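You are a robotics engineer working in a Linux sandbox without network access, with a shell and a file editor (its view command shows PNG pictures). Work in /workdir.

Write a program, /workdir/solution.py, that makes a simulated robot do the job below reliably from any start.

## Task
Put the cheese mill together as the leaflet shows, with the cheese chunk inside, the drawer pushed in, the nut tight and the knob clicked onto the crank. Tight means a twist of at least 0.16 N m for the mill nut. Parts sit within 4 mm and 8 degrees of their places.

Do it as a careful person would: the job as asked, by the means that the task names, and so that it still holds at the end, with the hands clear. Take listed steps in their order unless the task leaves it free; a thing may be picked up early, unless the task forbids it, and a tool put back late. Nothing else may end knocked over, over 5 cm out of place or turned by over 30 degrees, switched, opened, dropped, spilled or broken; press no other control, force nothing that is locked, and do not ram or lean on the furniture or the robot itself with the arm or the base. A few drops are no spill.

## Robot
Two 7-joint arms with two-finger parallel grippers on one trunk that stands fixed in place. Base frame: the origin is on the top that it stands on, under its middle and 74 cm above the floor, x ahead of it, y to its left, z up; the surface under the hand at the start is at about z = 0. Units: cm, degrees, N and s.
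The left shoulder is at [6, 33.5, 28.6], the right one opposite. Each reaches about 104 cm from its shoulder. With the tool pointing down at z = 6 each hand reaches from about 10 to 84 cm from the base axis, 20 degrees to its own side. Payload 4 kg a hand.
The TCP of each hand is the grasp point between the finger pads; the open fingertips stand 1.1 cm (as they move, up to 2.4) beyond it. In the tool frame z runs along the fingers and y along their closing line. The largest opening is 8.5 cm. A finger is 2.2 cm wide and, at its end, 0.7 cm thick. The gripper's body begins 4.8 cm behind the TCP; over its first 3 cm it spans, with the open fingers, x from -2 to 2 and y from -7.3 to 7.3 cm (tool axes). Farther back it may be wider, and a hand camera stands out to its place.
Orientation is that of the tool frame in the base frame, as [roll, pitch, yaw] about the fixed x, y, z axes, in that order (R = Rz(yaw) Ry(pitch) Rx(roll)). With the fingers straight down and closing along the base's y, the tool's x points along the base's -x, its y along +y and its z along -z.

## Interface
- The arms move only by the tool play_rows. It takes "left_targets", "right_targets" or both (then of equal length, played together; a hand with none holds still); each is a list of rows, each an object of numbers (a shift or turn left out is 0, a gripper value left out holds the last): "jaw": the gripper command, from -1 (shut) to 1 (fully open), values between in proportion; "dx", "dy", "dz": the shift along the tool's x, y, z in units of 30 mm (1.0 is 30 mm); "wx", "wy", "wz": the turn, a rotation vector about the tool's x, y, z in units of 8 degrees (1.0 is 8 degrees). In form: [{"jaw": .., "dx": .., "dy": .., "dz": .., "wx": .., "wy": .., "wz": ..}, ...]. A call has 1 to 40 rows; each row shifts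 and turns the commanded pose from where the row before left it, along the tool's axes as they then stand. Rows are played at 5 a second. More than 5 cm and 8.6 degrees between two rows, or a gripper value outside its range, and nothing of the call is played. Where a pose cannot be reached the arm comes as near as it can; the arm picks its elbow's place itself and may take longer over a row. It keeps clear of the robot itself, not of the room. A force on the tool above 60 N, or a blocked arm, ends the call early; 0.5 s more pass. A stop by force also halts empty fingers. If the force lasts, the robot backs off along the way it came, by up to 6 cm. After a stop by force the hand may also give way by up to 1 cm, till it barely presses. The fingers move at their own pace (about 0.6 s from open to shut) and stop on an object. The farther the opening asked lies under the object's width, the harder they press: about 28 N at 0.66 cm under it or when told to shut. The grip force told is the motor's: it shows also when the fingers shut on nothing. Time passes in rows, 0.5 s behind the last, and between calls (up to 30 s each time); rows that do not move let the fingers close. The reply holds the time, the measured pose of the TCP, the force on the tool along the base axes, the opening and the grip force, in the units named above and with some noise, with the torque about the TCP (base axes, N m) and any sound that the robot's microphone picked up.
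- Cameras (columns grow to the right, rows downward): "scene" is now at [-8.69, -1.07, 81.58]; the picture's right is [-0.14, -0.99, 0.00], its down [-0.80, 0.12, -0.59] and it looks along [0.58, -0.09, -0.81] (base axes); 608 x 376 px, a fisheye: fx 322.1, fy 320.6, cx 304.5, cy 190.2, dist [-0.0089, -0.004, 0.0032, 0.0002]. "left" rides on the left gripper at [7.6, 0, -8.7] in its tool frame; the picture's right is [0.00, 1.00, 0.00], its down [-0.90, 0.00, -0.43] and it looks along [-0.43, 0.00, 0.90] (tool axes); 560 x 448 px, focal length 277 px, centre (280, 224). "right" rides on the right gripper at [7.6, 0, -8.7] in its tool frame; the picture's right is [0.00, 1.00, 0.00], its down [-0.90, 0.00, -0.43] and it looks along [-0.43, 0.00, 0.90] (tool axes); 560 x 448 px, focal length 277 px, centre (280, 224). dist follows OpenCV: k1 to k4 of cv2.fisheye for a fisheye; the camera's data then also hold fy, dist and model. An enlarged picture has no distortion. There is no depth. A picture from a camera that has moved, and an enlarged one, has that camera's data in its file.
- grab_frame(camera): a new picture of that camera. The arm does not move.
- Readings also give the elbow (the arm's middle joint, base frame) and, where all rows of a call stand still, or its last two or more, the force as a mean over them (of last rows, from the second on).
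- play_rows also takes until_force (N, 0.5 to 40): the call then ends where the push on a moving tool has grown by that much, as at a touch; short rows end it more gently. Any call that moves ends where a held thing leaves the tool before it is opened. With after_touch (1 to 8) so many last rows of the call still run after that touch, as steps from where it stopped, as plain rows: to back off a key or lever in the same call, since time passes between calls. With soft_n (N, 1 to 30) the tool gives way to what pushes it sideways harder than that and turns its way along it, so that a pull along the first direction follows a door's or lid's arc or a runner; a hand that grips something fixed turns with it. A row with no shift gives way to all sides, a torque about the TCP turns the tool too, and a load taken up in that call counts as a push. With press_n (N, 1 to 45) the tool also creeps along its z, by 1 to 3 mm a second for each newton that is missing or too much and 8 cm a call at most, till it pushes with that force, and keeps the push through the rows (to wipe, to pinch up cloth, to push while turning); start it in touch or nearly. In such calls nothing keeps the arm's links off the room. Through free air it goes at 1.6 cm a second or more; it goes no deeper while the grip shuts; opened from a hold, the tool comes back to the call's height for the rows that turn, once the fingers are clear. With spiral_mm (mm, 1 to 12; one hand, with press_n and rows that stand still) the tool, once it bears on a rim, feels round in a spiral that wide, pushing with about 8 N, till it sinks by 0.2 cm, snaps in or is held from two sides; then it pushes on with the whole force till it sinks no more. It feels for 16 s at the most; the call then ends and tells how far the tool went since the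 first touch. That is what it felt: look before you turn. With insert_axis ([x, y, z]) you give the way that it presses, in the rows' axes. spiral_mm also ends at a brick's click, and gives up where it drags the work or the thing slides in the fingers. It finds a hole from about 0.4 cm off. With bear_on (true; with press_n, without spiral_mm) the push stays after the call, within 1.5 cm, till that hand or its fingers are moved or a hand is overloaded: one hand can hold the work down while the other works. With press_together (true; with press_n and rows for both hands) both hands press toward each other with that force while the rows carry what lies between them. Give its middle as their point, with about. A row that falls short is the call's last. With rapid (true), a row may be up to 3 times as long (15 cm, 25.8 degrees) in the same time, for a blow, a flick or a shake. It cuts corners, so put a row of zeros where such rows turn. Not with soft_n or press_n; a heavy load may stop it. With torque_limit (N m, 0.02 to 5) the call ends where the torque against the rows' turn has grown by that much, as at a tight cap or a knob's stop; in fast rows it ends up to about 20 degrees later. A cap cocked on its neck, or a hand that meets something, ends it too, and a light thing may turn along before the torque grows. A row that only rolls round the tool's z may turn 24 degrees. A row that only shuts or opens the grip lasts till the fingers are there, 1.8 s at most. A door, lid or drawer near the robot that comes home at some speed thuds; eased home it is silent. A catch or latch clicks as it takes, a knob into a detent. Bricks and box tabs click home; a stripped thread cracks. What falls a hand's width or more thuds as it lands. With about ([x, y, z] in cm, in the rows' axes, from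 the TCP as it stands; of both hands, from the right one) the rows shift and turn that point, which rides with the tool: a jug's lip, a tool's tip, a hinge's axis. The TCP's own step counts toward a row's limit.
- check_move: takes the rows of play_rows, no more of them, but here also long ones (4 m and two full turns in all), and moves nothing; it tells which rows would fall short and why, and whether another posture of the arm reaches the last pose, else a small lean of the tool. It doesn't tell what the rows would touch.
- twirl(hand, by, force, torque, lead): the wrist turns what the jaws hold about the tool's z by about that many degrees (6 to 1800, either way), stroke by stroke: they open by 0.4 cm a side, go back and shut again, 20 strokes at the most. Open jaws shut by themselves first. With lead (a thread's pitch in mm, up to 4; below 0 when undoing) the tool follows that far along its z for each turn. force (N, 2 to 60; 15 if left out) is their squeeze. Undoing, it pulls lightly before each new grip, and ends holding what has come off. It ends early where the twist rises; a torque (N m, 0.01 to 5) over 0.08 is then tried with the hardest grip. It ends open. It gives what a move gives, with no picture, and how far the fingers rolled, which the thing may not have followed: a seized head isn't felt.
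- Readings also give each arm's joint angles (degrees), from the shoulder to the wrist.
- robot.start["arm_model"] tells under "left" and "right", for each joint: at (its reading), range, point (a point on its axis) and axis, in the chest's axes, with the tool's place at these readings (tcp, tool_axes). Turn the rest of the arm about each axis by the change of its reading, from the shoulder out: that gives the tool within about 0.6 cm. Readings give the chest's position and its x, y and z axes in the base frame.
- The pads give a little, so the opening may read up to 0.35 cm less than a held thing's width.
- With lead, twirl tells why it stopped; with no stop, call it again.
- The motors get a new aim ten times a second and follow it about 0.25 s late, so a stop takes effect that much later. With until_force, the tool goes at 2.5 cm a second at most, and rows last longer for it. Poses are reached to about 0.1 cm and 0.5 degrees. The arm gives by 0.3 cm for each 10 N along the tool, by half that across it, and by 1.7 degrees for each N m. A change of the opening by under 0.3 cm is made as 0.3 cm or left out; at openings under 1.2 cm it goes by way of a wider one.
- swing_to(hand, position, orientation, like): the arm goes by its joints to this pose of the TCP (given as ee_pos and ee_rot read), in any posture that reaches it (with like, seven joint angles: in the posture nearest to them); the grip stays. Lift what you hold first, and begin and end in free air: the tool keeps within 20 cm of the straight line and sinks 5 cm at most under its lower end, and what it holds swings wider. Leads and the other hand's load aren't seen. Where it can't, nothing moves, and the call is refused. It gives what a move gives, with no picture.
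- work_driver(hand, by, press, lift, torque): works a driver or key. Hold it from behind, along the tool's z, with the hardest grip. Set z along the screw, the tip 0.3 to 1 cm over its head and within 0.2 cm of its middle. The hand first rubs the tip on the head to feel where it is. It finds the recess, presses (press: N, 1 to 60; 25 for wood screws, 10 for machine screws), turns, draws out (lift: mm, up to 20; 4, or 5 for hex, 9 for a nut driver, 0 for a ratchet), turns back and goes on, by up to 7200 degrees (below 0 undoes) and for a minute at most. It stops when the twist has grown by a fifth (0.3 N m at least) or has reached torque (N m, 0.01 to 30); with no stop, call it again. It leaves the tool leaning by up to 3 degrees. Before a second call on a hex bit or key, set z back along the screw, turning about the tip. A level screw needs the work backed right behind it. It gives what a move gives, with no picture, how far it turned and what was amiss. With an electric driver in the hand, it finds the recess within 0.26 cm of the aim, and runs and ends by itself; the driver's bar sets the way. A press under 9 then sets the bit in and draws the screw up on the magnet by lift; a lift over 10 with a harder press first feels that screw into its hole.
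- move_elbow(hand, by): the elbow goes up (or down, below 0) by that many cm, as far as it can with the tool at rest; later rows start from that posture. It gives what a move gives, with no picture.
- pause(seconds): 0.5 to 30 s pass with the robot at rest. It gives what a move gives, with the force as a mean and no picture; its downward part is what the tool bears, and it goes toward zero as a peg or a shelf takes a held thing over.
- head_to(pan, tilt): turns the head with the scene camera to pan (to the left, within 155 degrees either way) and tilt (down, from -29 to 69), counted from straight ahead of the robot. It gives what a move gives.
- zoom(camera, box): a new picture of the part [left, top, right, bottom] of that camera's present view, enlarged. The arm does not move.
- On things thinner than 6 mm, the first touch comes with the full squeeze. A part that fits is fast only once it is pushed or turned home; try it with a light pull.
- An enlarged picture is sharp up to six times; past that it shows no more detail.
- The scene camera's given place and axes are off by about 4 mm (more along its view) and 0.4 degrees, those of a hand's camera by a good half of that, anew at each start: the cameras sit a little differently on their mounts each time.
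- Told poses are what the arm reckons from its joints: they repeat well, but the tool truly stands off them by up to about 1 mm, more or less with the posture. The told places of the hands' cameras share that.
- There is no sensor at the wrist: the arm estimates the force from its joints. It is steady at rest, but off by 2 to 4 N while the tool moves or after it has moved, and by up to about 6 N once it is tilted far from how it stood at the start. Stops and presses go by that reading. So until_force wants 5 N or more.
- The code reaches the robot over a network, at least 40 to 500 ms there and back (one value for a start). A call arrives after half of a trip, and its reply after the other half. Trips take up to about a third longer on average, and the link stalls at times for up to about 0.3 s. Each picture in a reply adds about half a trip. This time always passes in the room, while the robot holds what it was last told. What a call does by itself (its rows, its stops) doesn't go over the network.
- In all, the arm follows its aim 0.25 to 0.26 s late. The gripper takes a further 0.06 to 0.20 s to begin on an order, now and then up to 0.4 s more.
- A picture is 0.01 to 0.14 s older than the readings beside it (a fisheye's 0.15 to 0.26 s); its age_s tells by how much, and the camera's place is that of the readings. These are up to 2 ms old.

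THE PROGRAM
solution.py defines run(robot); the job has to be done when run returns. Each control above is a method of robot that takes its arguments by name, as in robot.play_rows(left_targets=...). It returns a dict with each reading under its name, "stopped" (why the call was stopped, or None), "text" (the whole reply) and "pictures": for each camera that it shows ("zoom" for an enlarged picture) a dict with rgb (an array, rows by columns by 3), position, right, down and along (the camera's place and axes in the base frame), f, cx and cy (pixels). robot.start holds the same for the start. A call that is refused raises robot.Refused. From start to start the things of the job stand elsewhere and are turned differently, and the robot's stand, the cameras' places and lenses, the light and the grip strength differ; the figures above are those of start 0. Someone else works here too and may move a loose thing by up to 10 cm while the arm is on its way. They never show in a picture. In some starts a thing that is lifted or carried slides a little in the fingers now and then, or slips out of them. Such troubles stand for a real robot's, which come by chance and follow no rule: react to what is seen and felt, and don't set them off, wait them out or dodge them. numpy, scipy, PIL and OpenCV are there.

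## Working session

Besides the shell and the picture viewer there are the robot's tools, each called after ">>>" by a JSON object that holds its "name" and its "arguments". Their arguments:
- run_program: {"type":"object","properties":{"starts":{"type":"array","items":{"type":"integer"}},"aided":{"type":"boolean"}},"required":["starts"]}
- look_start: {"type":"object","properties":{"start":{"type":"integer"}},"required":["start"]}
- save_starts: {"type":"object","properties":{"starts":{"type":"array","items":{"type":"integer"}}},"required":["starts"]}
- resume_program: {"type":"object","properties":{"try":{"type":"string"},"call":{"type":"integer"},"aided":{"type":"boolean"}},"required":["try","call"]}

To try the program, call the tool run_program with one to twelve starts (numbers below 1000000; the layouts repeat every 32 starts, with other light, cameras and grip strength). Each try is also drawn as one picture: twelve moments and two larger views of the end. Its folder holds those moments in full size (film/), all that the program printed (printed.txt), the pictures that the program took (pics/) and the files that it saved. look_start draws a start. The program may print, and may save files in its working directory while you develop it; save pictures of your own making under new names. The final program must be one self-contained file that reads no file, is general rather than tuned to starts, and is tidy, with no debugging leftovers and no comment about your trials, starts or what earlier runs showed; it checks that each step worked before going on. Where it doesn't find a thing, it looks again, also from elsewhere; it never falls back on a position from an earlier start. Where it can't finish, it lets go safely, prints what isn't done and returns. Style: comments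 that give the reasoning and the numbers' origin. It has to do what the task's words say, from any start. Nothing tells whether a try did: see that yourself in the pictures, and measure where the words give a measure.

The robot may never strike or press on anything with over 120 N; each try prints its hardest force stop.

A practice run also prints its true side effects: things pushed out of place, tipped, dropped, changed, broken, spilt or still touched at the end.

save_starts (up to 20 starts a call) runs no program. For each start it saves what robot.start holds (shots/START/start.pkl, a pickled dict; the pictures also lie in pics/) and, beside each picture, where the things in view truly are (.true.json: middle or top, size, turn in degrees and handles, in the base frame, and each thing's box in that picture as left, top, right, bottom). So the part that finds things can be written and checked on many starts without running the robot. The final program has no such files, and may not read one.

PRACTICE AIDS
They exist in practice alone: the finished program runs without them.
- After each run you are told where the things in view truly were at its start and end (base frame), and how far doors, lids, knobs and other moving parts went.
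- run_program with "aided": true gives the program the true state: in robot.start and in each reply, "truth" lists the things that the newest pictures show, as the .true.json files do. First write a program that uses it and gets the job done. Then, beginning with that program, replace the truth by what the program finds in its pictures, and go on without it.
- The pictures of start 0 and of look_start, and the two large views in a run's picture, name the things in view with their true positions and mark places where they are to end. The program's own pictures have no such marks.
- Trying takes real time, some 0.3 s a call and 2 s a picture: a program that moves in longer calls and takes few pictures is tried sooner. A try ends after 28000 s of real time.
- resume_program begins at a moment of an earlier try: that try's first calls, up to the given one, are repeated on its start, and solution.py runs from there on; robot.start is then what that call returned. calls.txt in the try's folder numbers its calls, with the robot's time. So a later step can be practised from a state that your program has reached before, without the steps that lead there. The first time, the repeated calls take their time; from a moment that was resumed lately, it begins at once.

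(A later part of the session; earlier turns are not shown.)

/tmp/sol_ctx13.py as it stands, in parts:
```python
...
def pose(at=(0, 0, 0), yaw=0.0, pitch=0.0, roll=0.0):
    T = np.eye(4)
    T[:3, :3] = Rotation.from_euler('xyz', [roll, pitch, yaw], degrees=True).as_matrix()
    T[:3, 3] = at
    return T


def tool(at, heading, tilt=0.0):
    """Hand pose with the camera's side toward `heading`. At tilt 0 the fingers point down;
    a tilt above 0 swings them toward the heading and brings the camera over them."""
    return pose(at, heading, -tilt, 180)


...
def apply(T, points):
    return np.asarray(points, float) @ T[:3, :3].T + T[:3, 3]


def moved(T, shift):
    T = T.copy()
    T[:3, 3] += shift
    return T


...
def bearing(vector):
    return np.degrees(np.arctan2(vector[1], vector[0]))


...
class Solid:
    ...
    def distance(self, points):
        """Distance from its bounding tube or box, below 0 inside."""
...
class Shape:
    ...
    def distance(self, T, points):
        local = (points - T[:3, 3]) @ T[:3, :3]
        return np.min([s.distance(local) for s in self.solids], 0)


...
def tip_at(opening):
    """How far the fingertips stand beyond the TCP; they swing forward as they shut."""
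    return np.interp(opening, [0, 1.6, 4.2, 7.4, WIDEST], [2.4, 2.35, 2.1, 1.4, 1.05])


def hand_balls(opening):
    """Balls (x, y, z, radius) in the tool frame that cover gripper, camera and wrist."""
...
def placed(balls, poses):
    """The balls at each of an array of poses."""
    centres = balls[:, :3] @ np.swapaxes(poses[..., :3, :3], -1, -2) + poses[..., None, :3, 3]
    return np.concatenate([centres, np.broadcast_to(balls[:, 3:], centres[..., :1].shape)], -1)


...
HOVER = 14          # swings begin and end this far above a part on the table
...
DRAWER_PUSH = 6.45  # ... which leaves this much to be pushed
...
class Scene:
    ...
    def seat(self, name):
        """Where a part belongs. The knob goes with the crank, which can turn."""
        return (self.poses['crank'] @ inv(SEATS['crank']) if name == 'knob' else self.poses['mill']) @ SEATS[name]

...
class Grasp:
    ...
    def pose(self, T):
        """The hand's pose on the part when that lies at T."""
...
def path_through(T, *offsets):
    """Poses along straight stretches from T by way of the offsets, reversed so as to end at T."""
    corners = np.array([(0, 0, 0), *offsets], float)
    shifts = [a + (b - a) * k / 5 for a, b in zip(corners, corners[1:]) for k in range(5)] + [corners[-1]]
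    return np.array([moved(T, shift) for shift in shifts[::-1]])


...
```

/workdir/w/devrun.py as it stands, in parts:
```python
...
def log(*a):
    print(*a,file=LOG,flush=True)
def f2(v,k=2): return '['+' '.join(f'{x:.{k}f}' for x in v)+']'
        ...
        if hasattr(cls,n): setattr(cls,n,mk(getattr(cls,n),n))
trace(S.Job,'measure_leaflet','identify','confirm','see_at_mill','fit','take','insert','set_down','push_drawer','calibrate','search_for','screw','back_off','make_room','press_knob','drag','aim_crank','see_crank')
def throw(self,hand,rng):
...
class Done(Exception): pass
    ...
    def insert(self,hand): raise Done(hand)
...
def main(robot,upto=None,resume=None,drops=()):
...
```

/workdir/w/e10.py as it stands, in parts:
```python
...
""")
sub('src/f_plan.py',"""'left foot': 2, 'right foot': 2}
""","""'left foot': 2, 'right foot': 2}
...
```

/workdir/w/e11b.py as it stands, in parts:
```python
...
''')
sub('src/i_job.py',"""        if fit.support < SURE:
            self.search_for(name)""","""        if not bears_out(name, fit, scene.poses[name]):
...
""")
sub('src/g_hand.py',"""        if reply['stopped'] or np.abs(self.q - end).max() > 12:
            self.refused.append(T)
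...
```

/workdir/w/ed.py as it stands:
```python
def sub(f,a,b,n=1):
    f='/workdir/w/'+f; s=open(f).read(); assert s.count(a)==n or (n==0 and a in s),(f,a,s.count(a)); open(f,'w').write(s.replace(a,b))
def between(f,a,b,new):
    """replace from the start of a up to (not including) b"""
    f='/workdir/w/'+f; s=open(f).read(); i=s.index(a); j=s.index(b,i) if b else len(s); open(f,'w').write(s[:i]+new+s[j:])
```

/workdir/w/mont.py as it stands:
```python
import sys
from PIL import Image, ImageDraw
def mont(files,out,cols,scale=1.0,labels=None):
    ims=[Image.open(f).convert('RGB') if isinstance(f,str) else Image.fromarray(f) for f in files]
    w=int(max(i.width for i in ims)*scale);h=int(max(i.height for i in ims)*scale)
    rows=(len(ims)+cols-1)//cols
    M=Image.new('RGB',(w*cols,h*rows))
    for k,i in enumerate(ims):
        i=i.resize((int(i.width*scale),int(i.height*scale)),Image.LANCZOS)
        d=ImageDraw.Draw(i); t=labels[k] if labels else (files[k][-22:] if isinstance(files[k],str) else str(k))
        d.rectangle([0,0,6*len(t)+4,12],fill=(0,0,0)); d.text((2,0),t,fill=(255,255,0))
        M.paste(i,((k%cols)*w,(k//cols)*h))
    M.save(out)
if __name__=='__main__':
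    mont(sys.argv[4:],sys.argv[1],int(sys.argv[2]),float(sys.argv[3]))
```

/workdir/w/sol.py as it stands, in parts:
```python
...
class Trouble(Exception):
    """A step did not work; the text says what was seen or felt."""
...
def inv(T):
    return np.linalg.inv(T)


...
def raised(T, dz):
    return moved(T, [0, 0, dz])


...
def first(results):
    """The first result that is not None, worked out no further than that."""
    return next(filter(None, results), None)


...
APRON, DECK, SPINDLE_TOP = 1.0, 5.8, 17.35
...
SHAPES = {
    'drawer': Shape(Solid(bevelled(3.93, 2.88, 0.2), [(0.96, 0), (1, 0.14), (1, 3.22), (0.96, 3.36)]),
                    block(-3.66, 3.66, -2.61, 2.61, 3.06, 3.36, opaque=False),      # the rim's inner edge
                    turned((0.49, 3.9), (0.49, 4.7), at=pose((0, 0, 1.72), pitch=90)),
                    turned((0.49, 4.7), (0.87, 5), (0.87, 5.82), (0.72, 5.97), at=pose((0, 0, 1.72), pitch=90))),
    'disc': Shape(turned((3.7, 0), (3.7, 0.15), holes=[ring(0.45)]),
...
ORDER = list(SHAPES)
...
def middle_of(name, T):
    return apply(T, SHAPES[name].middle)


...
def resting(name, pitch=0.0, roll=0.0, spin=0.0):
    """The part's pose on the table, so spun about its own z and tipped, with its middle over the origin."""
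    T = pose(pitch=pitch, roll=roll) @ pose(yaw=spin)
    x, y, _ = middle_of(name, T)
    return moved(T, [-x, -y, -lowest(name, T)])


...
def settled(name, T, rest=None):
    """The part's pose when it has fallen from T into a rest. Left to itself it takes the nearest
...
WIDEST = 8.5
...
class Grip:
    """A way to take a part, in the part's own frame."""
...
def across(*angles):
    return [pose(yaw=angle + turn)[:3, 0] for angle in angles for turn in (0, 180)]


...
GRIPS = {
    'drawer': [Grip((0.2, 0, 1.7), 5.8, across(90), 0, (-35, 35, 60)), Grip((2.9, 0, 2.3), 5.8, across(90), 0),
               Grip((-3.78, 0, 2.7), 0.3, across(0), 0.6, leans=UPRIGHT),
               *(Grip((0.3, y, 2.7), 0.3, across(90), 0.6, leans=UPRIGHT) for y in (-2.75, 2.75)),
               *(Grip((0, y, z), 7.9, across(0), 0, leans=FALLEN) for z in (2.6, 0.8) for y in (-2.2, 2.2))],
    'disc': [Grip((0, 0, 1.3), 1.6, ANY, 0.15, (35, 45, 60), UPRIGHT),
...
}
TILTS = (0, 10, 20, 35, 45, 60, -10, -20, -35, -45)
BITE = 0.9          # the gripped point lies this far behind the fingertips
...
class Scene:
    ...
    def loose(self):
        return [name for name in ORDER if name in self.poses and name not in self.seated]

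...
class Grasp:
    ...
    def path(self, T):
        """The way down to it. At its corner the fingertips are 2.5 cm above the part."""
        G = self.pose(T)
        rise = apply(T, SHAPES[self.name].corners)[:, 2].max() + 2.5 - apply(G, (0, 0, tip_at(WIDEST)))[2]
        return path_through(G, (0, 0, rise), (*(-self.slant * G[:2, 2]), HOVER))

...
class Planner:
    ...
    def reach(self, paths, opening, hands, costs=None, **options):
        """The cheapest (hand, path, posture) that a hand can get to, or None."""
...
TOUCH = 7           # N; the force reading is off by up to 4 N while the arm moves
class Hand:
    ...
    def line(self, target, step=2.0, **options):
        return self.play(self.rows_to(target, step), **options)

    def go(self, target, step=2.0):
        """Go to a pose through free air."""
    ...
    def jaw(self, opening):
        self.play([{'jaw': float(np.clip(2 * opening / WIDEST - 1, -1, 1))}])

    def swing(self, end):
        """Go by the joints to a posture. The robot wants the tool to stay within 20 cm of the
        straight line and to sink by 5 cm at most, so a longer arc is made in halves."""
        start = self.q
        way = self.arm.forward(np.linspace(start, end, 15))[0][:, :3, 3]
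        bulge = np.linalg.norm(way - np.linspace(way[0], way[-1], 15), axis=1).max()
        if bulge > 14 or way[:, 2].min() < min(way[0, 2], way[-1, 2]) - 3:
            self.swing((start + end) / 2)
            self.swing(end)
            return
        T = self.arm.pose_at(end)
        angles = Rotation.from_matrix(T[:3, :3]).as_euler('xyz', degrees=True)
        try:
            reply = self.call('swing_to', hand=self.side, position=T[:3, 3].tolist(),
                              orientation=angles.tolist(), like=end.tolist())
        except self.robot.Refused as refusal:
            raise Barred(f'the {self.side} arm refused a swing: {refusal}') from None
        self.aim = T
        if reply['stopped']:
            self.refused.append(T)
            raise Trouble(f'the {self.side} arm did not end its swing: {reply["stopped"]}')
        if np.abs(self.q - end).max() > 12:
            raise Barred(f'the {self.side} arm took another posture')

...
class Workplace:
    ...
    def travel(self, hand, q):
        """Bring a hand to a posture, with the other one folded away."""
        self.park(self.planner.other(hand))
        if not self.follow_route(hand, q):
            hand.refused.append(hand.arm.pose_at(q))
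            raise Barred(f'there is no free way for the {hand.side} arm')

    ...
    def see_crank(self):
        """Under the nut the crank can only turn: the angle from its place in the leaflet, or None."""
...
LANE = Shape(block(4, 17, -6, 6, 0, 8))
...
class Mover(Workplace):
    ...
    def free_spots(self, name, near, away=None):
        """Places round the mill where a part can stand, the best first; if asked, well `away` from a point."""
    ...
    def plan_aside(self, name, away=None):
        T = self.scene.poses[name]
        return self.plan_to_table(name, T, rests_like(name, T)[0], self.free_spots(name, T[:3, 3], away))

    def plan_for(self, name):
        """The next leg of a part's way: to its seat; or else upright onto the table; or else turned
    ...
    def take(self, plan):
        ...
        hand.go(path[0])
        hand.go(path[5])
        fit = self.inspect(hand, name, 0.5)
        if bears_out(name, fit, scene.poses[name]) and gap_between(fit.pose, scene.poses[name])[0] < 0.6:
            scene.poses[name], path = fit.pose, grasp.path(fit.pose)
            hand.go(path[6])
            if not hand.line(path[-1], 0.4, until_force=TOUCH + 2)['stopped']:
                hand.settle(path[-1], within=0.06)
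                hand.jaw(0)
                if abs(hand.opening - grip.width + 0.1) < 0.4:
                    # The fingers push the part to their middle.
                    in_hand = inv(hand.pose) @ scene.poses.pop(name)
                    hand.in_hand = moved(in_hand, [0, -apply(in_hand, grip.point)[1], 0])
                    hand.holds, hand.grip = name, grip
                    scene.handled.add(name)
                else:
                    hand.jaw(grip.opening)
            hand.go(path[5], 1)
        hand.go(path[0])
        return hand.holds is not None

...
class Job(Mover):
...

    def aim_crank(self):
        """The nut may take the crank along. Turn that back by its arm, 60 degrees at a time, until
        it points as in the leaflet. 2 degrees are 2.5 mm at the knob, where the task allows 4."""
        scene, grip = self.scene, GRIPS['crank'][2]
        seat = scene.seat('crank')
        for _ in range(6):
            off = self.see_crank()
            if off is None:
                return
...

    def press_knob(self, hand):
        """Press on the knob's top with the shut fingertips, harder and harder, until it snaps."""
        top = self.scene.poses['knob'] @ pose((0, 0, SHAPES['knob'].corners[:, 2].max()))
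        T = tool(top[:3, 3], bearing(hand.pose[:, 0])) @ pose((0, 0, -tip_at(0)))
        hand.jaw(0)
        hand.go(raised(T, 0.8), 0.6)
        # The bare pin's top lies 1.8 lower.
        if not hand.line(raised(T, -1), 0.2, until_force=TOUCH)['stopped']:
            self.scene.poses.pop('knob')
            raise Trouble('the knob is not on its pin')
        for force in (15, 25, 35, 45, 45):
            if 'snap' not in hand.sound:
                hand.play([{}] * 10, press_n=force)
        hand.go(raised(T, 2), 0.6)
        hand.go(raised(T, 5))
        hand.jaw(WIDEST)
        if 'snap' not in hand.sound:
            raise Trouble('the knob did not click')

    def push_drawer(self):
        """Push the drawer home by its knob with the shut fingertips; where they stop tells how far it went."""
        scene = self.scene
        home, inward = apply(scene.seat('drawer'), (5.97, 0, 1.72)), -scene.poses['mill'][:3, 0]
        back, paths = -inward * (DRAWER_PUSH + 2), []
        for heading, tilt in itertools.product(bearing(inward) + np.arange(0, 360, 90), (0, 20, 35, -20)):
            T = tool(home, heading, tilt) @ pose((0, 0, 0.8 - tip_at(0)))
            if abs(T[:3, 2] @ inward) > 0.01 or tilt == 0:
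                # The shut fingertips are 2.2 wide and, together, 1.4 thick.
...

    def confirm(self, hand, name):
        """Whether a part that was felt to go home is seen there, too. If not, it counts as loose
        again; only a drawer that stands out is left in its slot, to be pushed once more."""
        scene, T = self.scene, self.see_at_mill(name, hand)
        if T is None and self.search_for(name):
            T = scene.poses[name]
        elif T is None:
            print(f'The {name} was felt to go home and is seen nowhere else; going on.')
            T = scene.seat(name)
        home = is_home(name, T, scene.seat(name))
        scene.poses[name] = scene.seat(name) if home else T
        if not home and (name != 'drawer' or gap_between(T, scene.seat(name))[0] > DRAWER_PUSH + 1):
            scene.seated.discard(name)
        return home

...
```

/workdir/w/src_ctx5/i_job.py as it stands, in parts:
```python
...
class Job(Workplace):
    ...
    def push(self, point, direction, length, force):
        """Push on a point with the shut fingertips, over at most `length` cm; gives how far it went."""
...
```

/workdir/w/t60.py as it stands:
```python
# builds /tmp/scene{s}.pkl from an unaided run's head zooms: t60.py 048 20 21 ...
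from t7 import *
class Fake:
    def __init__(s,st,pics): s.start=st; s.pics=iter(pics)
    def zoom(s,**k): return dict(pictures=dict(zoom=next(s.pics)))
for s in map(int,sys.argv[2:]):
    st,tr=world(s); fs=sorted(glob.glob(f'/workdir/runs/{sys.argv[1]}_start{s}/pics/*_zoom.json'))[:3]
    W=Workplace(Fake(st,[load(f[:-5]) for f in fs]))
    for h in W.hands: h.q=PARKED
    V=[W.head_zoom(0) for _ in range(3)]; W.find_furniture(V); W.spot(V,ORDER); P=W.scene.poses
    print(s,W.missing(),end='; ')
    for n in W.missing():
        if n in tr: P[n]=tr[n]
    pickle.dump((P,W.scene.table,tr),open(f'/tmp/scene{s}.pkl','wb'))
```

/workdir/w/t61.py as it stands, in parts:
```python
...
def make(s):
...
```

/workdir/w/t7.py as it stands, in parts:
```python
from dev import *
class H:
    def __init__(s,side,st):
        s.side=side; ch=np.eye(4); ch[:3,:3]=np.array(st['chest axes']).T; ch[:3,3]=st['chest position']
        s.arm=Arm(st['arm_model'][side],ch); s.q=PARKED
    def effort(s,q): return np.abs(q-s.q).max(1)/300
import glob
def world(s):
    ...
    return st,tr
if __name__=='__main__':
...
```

```bash
cd /workdir/w; cat > t62.py <<'E'
from t61 import *
W=make(21); scene=W.scene
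scene.poses['drawer']=scene.seat('drawer')@pose((DRAWER_PUSH,0,0)); scene.seated.add('drawer')
home, inward = apply(scene.seat('drawer'), (5.97, 0, 1.72)), -scene.poses['mill'][:3, 0]
out,until=6.45,4
for turn, tilt in itertools.product(np.arange(0, 181, 30), (0, 20, 35,50,65, -20,-35)):
        T = tool(home-until*inward, bearing(inward)+turn, tilt) @ pose((0, 0, 0.8 - tip_at(0)))
        half = 1.1 * abs(T[:3, 0] @ inward) + 1.1 * abs(T[:3, 1] @ inward) + 0.8 * max(T[:3, 2] @ inward, 0)
        back=-inward*(out-until+1)
        p=path_through(moved(T, -half * inward), back, back+[0,0,2.5], back + 4*inward+[0, 0, HOVER])
        b=placed(hand_balls(0),p); o={}
        for n,U in scene.poses.items():
            if n=='drawer': continue
            d=(scene.shapes[n].distance(U,b[...,:3].reshape(-1,3))-b[...,3].ravel()).reshape(b.shape[:2])
            if d.min()<.7: k,j=np.unravel_index(d.argmin(),d.shape); o[n]=(round(float(d.min()),1),int(k),hand_balls(0)[j,:3].round(0).tolist())
        if min([v[0] for v in o.values()],default=0)>-1.6: print(turn,tilt,o)
E
python3 t62.py | cut -c1-200; python3 mont.py /tmp/m.png 2 1 ../runs/048_start21/film/*19*.png ../runs/048_start21/pics/008_zoom.png ../runs/048_start21/pics/09[34]_zoom.png 2>&1 | tail -1; ls ../runs/048_start21/film
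```

```text
0 0 {'post': (-1.4, 7, [-1.0, 1.0, -4.0])}
30 -20 {'post': (-0.9, 5, [0.0, -2.0, -3.0]), 'mill': (0.4, 15, [5.0, 2.0, -15.0])}
30 -35 {'post': (0.1, 5, [-1.0, -1.0, -2.0]), 'mill': (0.2, 15, [8.0, 0.0, -10.0])}
60 -35 {'post': (-0.9, 5, [0.0, -2.0, -3.0])}
90 -35 {'post': (-1.5, 5, [0.0, -2.0, -3.0])}
120 35 {'post': (-1.4, 5, [0.0, -2.0, -3.0])}
120 50 {'post': (-0.4, 5, [0.0, -2.0, -3.0]), 'mill': (0.4, 15, [0.0, 4.0, -5.0])}
120 65 {'post': (0.3, 4, [0.0, -1.0, 1.0]), 'mill': (-0.7, 15, [0.0, 6.0, -8.0])}
150 20 {'post': (-0.9, 5, [0.0, -2.0, -3.0])}
150 35 {'post': (0.1, 5, [0.0, -2.0, -3.0]), 'mill': (0.7, 15, [0.0, 0.0, -16.0])}
150 50 {'post': (0.5, 4, [0.0, -1.0, 1.0]), 'mill': (-0.8, 12, [-4.0, 0.0, -9.0])}
180 20 {'post': (0.1, 5, [1.0, -1.0, -2.0]), 'mill': (0.6, 15, [0.0, 0.0, -16.0])}
00_0s.png
01_19s.png
02_57s.png
03_72s.png
04_83s.png
05_94s.png
06_117s.png
07_130s.png
08_146s.png
09_165s.png
10_194s.png
11_212s.png
```

```bash
cd /workdir/w; cat ed.py; cat > e60.py <<'E'
from ed import *
f='src/i_job.py'
between(f,"    def aim_crank(self):","    def press_knob(self, hand):",'''    def plan_lead(self, name, grip, way):
        """How a hand can grip a part that sits in the mill and lead it along some poses, or None."""
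        T = self.scene.poses[name]
        grasps = [Grasp(name, grip, line, tilt, 0) for line in grip.lines for tilt in (0, 10, 20, -10, -20)]
        paths = [np.concatenate([grasp.path(T), [grasp.pose(U) for U in way]]) for grasp in grasps]
        return self.planner.reach(paths, grip.opening, self.hands, skip=[name])

    def lead(self, name, grip, hand, path, posture):
        """Follow such a plan as far as the part comes along freely."""
        hand.jaw(grip.opening)
        self.travel(hand, posture)
        hand.go(path[6])
        if not hand.line(path[10], 0.4, until_force=TOUCH + 2)['stopped'] and hand.shut_on(grip):
            for before, E in zip(path[10:], path[11:]):
                if hand.line(E, 0.3, until_force=2 * TOUCH)['stopped']:
                    break
                self.scene.poses[name] = E @ inv(before) @ self.scene.poses[name]
            hand.jaw(grip.opening)
        hand.go(raised(hand.pose, 2.5), 0.6)
        hand.go(raised(hand.pose, 5))

    def aim_crank(self):
        """The nut may take the crank along. Turn that back by its arm, 60 degrees at a time, until
        it points as in the leaflet. 2 degrees are 2.5 mm at the knob, where the task allows 4."""
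        scene, grip = self.scene, GRIPS['crank'][2]
        for _ in range(6):
            off = self.see_crank()
            if off is None:
                return
            T = scene.poses['crank'] = scene.seat('crank') @ pose(yaw=off)
            if abs(off) < 2:
                return
            arc = [T @ pose(yaw=yaw) for yaw in np.linspace(0, -np.clip(off, -60, 60), 6)[1:]]
            choice = self.plan_lead('crank', grip, arc)
            if choice is None:
                print('No hand can reach to turn the crank back; going on.')
                return
            self.lead('crank', grip, *choice)

''')
between(f,"    def push_drawer(self):","    def confirm(self, hand, name):",'''    def plan_push(self, out):
        """How the shut fingertips can push home a drawer that stands `out` so far, or None."""
        scene = self.scene
        home, inward = apply(scene.seat('drawer'), (5.97, 0, 1.72)), -scene.poses['mill'][:3, 0]
        back, paths = -inward * (out + 1.5), []
        for turn, tilt in itertools.product((0, 180), (0, 20, 35, -20)):
            # The fingertips are 2.2 wide, and reach down to the knob's lower edge.
            T = tool(home, bearing(inward) + turn, tilt) @ pose((0, 0, 0.8 - tip_at(0)))
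            half = 1.1 * abs(T[:3, 0] @ inward) + 0.8 * max(T[:3, 2] @ inward, 0)
            paths.append(path_through(moved(T, -half * inward), back, back + [0, 0, HOVER]))
        return self.planner.reach(paths, 0, self.hands, skip=['drawer'])

    def clear_for_push(self):
        """Gives a plan for the push. The head's post may leave no room for it behind the drawer;
        then that is first led further in by its knob, in strokes as long as there is room for."""
        scene, seat = self.scene, self.scene.seat('drawer')
        for _ in range(6):
            out = max((inv(seat) @ scene.poses['drawer'])[0, 3], 0)
            choice = self.plan_push(out)
            if choice:
                return choice
            scene.poses['drawer'] = seat @ pose((out, 0, 0))
            ways = ([seat @ pose((x, 0, 0)) for x in np.linspace(out, out - stroke, 6)[1:]]
                    for stroke in (3.5, 2.5, 1.5) if stroke < out - 0.5)
            choice = first(self.plan_lead('drawer', DRAWER_KNOB, way) for way in ways)
            if choice is None:
                break
            self.lead('drawer', DRAWER_KNOB, *choice)
        raise Trouble('no hand can reach to push the drawer')

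    def push_drawer(self):
        """Push the drawer home by its knob; where the fingertips stop tells how far it went."""
        (hand, path, posture), inward = self.clear_for_push(), -self.scene.poses['mill'][:3, 0]
        hand.jaw(0)
        self.travel(hand, posture)
        hand.go(raised(path[5], 3.5))
        if hand.line(path[5], 0.4, until_force=2 * TOUCH)['stopped']:
            raise Trouble("the fingertips met something on their way behind the drawer's knob")
        for force in (TOUCH + 5, 25, 40):
            hand.line(moved(path[-1], 1.5 * inward), 0.2, until_force=force)
            left = (path[-1] - hand.pose)[:3, 3] @ inward
            if left < 0.3:
                break
        hand.go(path[5])
        hand.go(path[0])
        hand.jaw(WIDEST)
        if abs(left) > 0.6:
            raise Trouble(f'the drawer stands {left:.1f} cm out')
        self.scene.poses['drawer'] = self.scene.seat('drawer')
        return hand

''')
sub(f,'''                hand.jaw(0)
                if abs(hand.opening - grip.width + 0.1) < 0.4:
''','''                if hand.shut_on(grip):
''')
sub(f,'''                    scene.handled.add(name)
                else:
                    hand.jaw(grip.opening)
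''','''                    scene.handled.add(name)
''')
sub('src/g_hand.py','''    def swing(self, end):''','''    def shut_on(self, grip):
        """Shut the fingers. Whether they stop at the grip's width, less the pads' give; if not, they open again."""
        self.jaw(0)
        holds = abs(self.opening - grip.width + 0.1) < 0.4
        if not holds:
            self.jaw(grip.opening)
        return holds

    def swing(self, end):''')
sub('src/f_plan.py','''TILTS = (0, 10, 20, 35''','''DRAWER_KNOB = Grip((6, 0, 1.72), 1.74, across(90), 0)      # so far out that tilted pads clear the drawer's face
TILTS = (0, 10, 20, 35''')
E
python3 e60.py; sh build.sh; awk 'length>120' sol.py
cat > t63.py <<'E'
# offline: all steps at the mill over synthetic stands. t63.py base_layout "x,y x,y ..." 
from t61 import *
def steps(W,parts=True):
    sc=W.scene; line=''
    def show(p): return 'NONE' if not p else f'{p.hand.side[0]}{p.grasp.tilt}'+('*' if p.stands else '')
    above = sc.poses['mill'][:3, 3] + [0, 0, SPINDLE_TOP + 7]
    paths = [np.array([tool(above, heading + roll) for roll in (-90, -45, 0, 45, 90, 45, 0)]) for heading in range(0, 360, 30)]
    line+=' cal:'+''.join(h.side[0] if W.planner.reach(paths,WIDEST,[h]) else '-' for h in W.hands)
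    for o in sc.loose():
        if o!='drawer' and LANE.distance(sc.poses['mill'],apply(sc.poses[o],SHAPES[o].points)).min()<0:
            p=W.plan_aside(o,apply(sc.poses['mill'], (8, 0, 0)))
            if p: sc.poses[o]=p.stands[0]
            else: line+=f' ({o} NONE)'
    for n in ORDER:
        if n not in sc.poses: sc.poses[n]=pose(W.free_spots(n,sc.poses['mill'][:3,3])[0])@resting(n)
        if n=='knob':
            seat=sc.seat('crank')
            for off in (-15,15):
                sc.poses['crank']=seat@pose(yaw=off)
                if not W.plan_lead('crank',GRIPS['crank'][2],[seat@pose(yaw=y) for y in np.linspace(off,0,6)[1:]]): line+=f' aim{off}:NONE'
            sc.poses['crank']=seat
        line+=f' {n[:3]}:'
        for k in range(3):
            p=W.plan_for(n); line+=show(p)
            if not p or not p.stands: break
            sc.poses[n]=settled(n,p.stands[0])
        sc.poses[n]=sc.seat(n); sc.seated.add(n)
        if n=='drawer':
            sc.poses[n]=sc.seat(n)@pose((DRAWER_PUSH+.1,0,0)); L=[]
            def lead(name,grip,hand,path,q): sc.poses[name]=path[-1]@inv(path[10])@sc.poses[name]; L.append(round(float((inv(sc.seat(n))@sc.poses[n])[0,3]),1))
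            W.lead=lead
            try: W.clear_for_push(); line+=f' push{L or ""}'
            except Trouble: line+=f' push{L}NONE'
            sc.poses[n]=sc.seat(n)
    return line
def stand(s,x,y):
    W=make(s); sc=W.scene; d=np.array([x,y,0])-sc.poses['mill'][:3,3]*[1,1,0]
    for n in list(sc.poses):
        if n not in('post','head','left foot','right foot'): sc.poses[n]=moved(sc.poses[n],d)
    sc.table.pose=moved(sc.table.pose,d)
    for n in ORDER:
        c=middle_of(n,sc.poses[n])
        if min(np.linalg.norm((c-sc.poses[k][:3,3])[:2]) for k in('post','left foot','right foot'))<SHAPES[n].radius+8 or np.linalg.norm(c)>100: del sc.poses[n]
    return W
if __name__=='__main__':
  for a in sys.argv[1:]:
    s,x,y=map(float,a.split(',')); t0=time.time()
    print(a,steps(stand(int(s),x,y)),round(time.time()-t0),flush=True)
E
export OMP_NUM_THREADS=1
(python3 t63.py 21,23,0 21,22.4,0 21,23.5,0 21,22,0 21,23,5 21,23,-5 20,23,-10 25,23,-15 21,23,10 21,28,5 > /tmp/a.txt 2>&1 & python3 t63.py 20,38,0 20,43,0 20,48,-10 25,33,-20 1,33,15 24,45,-3 24,40,-3 22,65,-3 22,70,-3 22,60,-8 22,50,2 > /tmp/b.txt 2>&1; wait); cut -c1-220 /tmp/a.txt /tmp/b.txt | tail -40
```

```text
def sub(f,a,b,n=1):
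    f='/workdir/w/'+f; s=open(f).read(); assert s.count(a)==n or (n==0 and a in s),(f,a,s.count(a)); open(f,'w').write(s.replace(a,b))
def between(f,a,b,new):
    """replace from the start of a up to (not including) b"""
    f='/workdir/w/'+f; s=open(f).read(); i=s.index(a); j=s.index(b,i) if b else len(s); open(f,'w').write(s[:i]+new+s[j:])
21,23,0  cal:lr dra:r10*r0 push[3.0, 0.5] dis:r45 che:l20 bar:r35 pla:l10 lid:l35 cra:r0 nut:r0 kno:l0*l60*l0 23
21,22.4,0  cal:lr dra:r10*r0 push[3.1, 0.6] dis:r35 che:l20 bar:r35 pla:l10 lid:l35 cra:r0 nut:r0 kno:l0*l60*l0 22
21,23.5,0  cal:lr dra:r10*r0 push[3.1] dis:l45 che:l20 bar:r35 pla:l10 lid:l35 cra:r0 nut:r0 kno:l0*l60*l0 23
21,22,0  cal:lr dra:r10*r0 push[5.0, 2.5, 1.0] dis:r45 che:l20 bar:r35 pla:l10 lid:l35 cra:r0 nut:r0 kno:l0*l60*l0 23
21,23,5  cal:lr dra:r20*l0 push[3.0] dis:r45 che:r10 bar:r35 pla:l0 lid:l35 cra:l0 nut:r-20*r0 kno:l0*l60*l0 32
21,23,-5  cal:lr dra:r0 push[3.1] dis:r45 che:l20 bar:r35 pla:l10 lid:l35 cra:r0 nut:r0 kno:l10*r-45*l0 17
20,23,-10  cal:lr dra:l45*l20 push dis:r45 che:r0*l20 bar:l35 pla:l10 lid:l35 cra:r0 nut:l20*r0 kno:r60*l0 32
25,23,-15  cal:lr dra:l0 push dis:l45 che:l0*l-10 bar:r35 pla:l35 lid:l35 cra:r20 nut:l10*l0 kno:r60*l0 24
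21,23,10  cal:lr dra:l-20*r20 push dis:r45 che:r10 bar:r35 pla:l35 lid:l35 cra:r0 nut:r0 kno:l0*l45*l0 31
21,28,5  cal:lr dra:l-10 push dis:r45 che:r10 bar:r35 pla:l10 lid:l35 cra:l0 nut:r10*r0 kno:l0*l60*l0 30
20,38,0  cal:lr dra:l20 push dis:r45 che:r10 bar:r35 pla:r35 lid:l35 cra:l0 nut:r0 kno:r60*l0 13
20,43,0  cal:lr dra:l20 push dis:r45 che:l45 bar:r35 pla:r35 lid:l35 cra:l0 nut:r0 kno:r60*r0 12
20,48,-10  cal:lr dra:l20 push dis:r45 che:r10 bar:l35 pla:r35 lid:l20 cra:l0 nut:r0 kno:r60*r0 12
25,33,-20  cal:lr dra:l0 push dis:r45 che:r10 bar:l35 pla:r35 lid:l35 cra:r-45*r20 nut:r0 kno:r60*r0 14
1,33,15  cal:lr dra:r0 push dis:r45 che:l35 bar:r35 pla:r20 lid:r35 cra:l0 nut:l0 kno:l60*r0 12
24,45,-3  cal:lr dra:r0 push dis:l45 che:l10 bar:l35 pla:l35 lid:l35 cra:r0 nut:r0 kno:l0*r45*l0 27
24,40,-3  cal:lr dra:r20 push dis:l45 che:l10 bar:l35 pla:l35 lid:l20 cra:r0 nut:r0 kno:l0*r45*l0 29
22,65,-3  cal:-r dra:l0 push dis:r45 che:l35 bar:r35 pla:r20 lid:l35 cra:r0 nut:r0 kno:l-35*r0 12
22,70,-3  cal:-- dra:l35*l35*l35* push dis:r45 che:l35 bar:r35 pla:l35 lid:l35 cra:r10 nut:r0*r0*r0* kno:l-35*r0 123
22,60,-8  cal:-r dra:l0 push dis:l45 che:l20 bar:r35 pla:l20 lid:l35 cra:r0 nut:r0 kno:l0*l60*r0 31
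22,50,2  cal:l- dra:l0 push dis:l45 che:l20 bar:l35 pla:l20 lid:l35 cra:l20 nut:l0 kno:l10*l60*l0 31
```

```bash
cd /workdir; cat >> w/devrun.py <<'E'
def force_lead():
    """dev only: pretend there is no room behind the drawer, to try leading it in by its knob"""
    pp=S.Job.plan_push
    def g(self,out):
        log('@@ out',round(out,2),'true',TRUTH.get('drawer') is not None and f2((S.inv(self.scene.seat('drawer'))@TRUTH['drawer'])[:3,3]))
        return None if out>2 else pp(self,out)
    S.Job.plan_push=g
E
sed -i "s/'aim_crank','see_crank')/'aim_crank','see_crank','lead')/" w/devrun.py
cat > solution.py <<'E'
import sys
sys.path.insert(0,'/workdir/w')
import devrun
def run(robot):
    devrun.force_lead()
    devrun.main(robot)
E
```

```text
(no output)
```

>>> {"name": "run_program", "arguments": {"starts": [21,53,85,117,54,55], "aided": true}}

```text
start 21: the program ran to its end; ended at 1173 s after 491 calls; force stops 0; side effects: none; picture: runs/050_start21/film.png
truly, at the start (base frame, cm): mill drawer middle [28.3, 36.6, 1.7], turned 143.0 degrees; grating disc middle [-3.4, 23.8, 0.8], turned -157.0 degrees; cheese chunk middle [34.3, -4.3, 1.7], turned -129.0 degrees; mill barrel middle [21.7, 20.6, 3.5], turned 145.0 degrees; press plate middle [27.5, -15.3, 3.3], turned 63.0 degrees; mill lid middle [32.0, -25.6, 1.3], turned 78.0 degrees; mill crank middle [4.6, -22.0, 0.9], turned -34.0 degrees; crank knob middle [14.5, -16.6, 1.3], turned -94.0 degrees; mill nut middle [9.8, 18.4, 0.7], turned -32.0 degrees; leaflet middle [50.7, 2.3, 13.3], turned -93.0 degrees
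truly, at the end (base frame, cm): mill drawer middle [21.5, 0.1, 2.7], turned -90.0 degrees; grating disc middle [22.9, 0.0, 6.6], turned -159.0 degrees; cheese chunk middle [23.0, -1.9, 7.7], turned -90.0 degrees; mill barrel middle [23.0, 0.0, 9.5], turned 88.0 degrees; press plate middle [23.0, -0.1, 12.7], turned 90.0 degrees; mill lid middle [23.1, 0.1, 13.7], turned 154.0 degrees; mill crank middle [23.1, -3.4, 15.9], turned -90.0 degrees; crank knob middle [23.1, -7.3, 17.0], turned -31.0 degrees; mill nut middle [23.0, 0.0, 16.8], turned -42.0 degrees
Trying again: the disc slipped out of the fingers.

start 53: the program ran to its end; ended at 912 s after 441 calls; force stops 0; side effects: none; picture: runs/050_start53/film.png
truly, at the start (base frame, cm): mill drawer middle [28.3, 36.6, 1.7], turned 143.0 degrees; grating disc middle [-3.4, 23.8, 0.8], turned -157.0 degrees; cheese chunk middle [34.3, -4.3, 1.7], turned -129.0 degrees; mill barrel middle [21.7, 20.6, 3.5], turned 145.0 degrees; press plate middle [27.5, -15.3, 3.3], turned 63.0 degrees; mill lid middle [32.0, -25.6, 1.3], turned 78.0 degrees; mill crank middle [4.6, -22.0, 0.9], turned -34.0 degrees; crank knob middle [14.5, -16.6, 1.3], turned -94.0 degrees; mill nut middle [9.8, 18.4, 0.7], turned -32.0 degrees; leaflet middle [50.7, 2.3, 13.3], turned -93.0 degrees
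truly, at the end (base frame, cm): mill drawer middle [21.5, 0.1, 2.7], turned -90.0 degrees; grating disc middle [23.0, 0.1, 6.6], turned -155.0 degrees; cheese chunk middle [23.0, -2.1, 7.7], turned -90.0 degrees; mill barrel middle [22.9, 0.0, 9.5], turned 100.0 degrees; press plate middle [23.0, 0.0, 12.7], turned 91.0 degrees; mill lid middle [23.0, 0.0, 13.7], turned 154.0 degrees; mill crank middle [23.0, -3.4, 15.9], turned -90.0 degrees; crank knob middle [23.0, -7.3, 17.0], turned -29.0 degrees; mill nut middle [23.0, 0.0, 16.8], turned -42.0 degrees

start 85: the program ran to its end; ended at 961 s after 450 calls; force stops 0; side effects: none; picture: runs/050_start85/film.png
truly, at the start (base frame, cm): mill drawer middle [28.3, 36.6, 1.7], turned 143.0 degrees; grating disc middle [-3.4, 23.8, 0.8], turned -157.0 degrees; cheese chunk middle [34.3, -4.3, 1.7], turned -129.0 degrees; mill barrel middle [21.7, 20.6, 3.5], turned 145.0 degrees; press plate middle [27.5, -15.3, 3.3], turned 63.0 degrees; mill lid middle [32.0, -25.6, 1.3], turned 78.0 degrees; mill crank middle [4.6, -22.0, 0.9], turned -34.0 degrees; crank knob middle [14.5, -16.6, 1.3], turned -94.0 degrees; mill nut middle [9.8, 18.4, 0.7], turned -32.0 degrees; leaflet middle [50.7, 2.3, 13.3], turned -93.0 degrees
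truly, at the end (base frame, cm): mill drawer middle [21.5, 0.0, 2.7], turned -90.0 degrees; grating disc middle [23.0, 0.0, 6.6], turned -143.0 degrees; cheese chunk middle [23.0, -2.0, 7.7], turned -90.0 degrees; mill barrel middle [23.0, 0.0, 9.5], turned 88.0 degrees; press plate middle [23.0, 0.0, 12.7], turned 89.0 degrees; mill lid middle [23.1, 0.0, 13.7], turned 154.0 degrees; mill crank middle [22.9, -3.4, 15.9], turned -91.0 degrees; crank knob middle [22.9, -7.3, 17.0], turned -85.0 degrees; mill nut middle [23.0, 0.0, 16.8], turned -44.0 degrees
Trying again: the knob slipped out of the fingers.

start 117: the program ran to its end; ended at 1145 s after 491 calls; force stops 0; side effects: none; picture: runs/050_start117/film.png
truly, at the start (base frame, cm): mill drawer middle [28.3, 36.6, 1.7], turned 143.0 degrees; grating disc middle [-3.4, 23.8, 0.8], turned -157.0 degrees; cheese chunk middle [34.3, -4.3, 1.7], turned -129.0 degrees; mill barrel middle [21.7, 20.6, 3.5], turned 145.0 degrees; press plate middle [27.5, -15.3, 3.3], turned 63.0 degrees; mill lid middle [32.0, -25.6, 1.3], turned 78.0 degrees; mill crank middle [4.6, -22.0, 0.9], turned -34.0 degrees; crank knob middle [14.5, -16.6, 1.3], turned -94.0 degrees; mill nut middle [9.8, 18.4, 0.7], turned -32.0 degrees; leaflet middle [50.7, 2.3, 13.3], turned -93.0 degrees
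truly, at the end (base frame, cm): mill drawer middle [21.5, 0.0, 2.7], turned -90.0 degrees; grating disc middle [23.0, 0.0, 6.6], turned -67.0 degrees; cheese chunk middle [22.9, -2.1, 7.7], turned -90.0 degrees; mill barrel middle [23.0, 0.0, 9.5], turned 100.0 degrees; press plate middle [23.0, -0.1, 12.7], turned 90.0 degrees; mill lid middle [23.0, 0.0, 13.7], turned 153.0 degrees; mill crank middle [22.9, -3.4, 15.9], turned -90.0 degrees; crank knob middle [22.9, -7.3, 17.0], turned 2.0 degrees; mill nut middle [23.0, 0.0, 16.8], turned -42.0 degrees

start 54: the program ran to its end; ended at 881 s after 407 calls; force stops 0; side effects: none; picture: runs/050_start54/film.png
truly, at the start (base frame, cm): mill drawer middle [69.9, 14.6, 1.7], turned 76.0 degrees; grating disc middle [84.9, -9.1, 0.8], turned -111.0 degrees; cheese chunk middle [72.3, -2.1, 1.7], turned 160.0 degrees; mill barrel middle [54.5, 14.4, 3.5], turned 10.0 degrees; press plate middle [58.5, -15.2, 3.3], turned 144.0 degrees; mill lid middle [34.7, -4.6, 1.3], turned 112.0 degrees; mill crank middle [40.7, 18.3, 0.9], turned 5.0 degrees; crank knob middle [20.4, -7.5, 1.3], turned -98.0 degrees; mill nut middle [43.5, -12.9, 0.7], turned 117.0 degrees
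truly, at the end (base frame, cm): grating disc middle [59.9, -3.0, 6.6], turned -97.0 degrees; cheese chunk middle [58.0, -3.0, 7.7], turned 180.0 degrees; mill barrel middle [60.0, -3.1, 9.5], turned -36.0 degrees; press plate middle [60.0, -3.0, 12.7], turned 118.0 degrees; mill lid middle [60.0, -3.1, 13.7], turned 157.0 degrees; mill crank middle [56.7, -2.9, 15.9], turned 178.0 degrees; crank knob middle [52.8, -2.7, 16.9], turned -123.0 degrees; mill nut middle [60.0, -3.0, 16.8], turned 115.0 degrees

start 55: the program ran to its end; ended at 1039 s after 526 calls; force stops 0; side effects: none; picture: runs/050_start55/film.png
truly, at the start (base frame, cm): mill drawer middle [22.9, 21.7, 1.7], turned -57.0 degrees; grating disc middle [39.4, 30.2, 0.8], turned -176.0 degrees; cheese chunk middle [25.0, 9.7, 1.7], turned 48.0 degrees; mill barrel middle [36.0, 8.5, 3.5], turned -156.0 degrees; press plate middle [37.7, -17.6, 3.3], turned -109.0 degrees; mill lid middle [21.8, -30.1, 1.3], turned -85.0 degrees; mill crank middle [21.2, -46.4, 0.9], turned -123.0 degrees; crank knob middle [9.2, -9.5, 1.3], turned -48.0 degrees; mill nut middle [15.0, -11.3, 0.7], turned 89.0 degrees; leaflet middle [55.9, -4.1, 13.3], turned -90.0 degrees
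truly, at the end (base frame, cm): mill drawer middle [26.5, -4.9, 2.7], turned -90.0 degrees; grating disc middle [27.9, -5.0, 6.6], turned 141.0 degrees; cheese chunk middle [27.9, -7.1, 7.7], turned -90.0 degrees; mill barrel middle [27.9, -4.9, 9.5], turned -7.0 degrees; press plate middle [28.0, -5.0, 12.7], turned -94.0 degrees; mill lid middle [27.9, -5.0, 13.7], turned -70.0 degrees; mill crank middle [28.0, -8.4, 15.9], turned -90.0 degrees; crank knob middle [28.0, -12.3, 17.0], turned 74.0 degrees; mill nut middle [28.0, -5.0, 16.8], turned -166.0 degrees
Trying again: the disc slipped out of the fingers.
Trying again: the barrel stopped 11.7 cm short of its seat.
```

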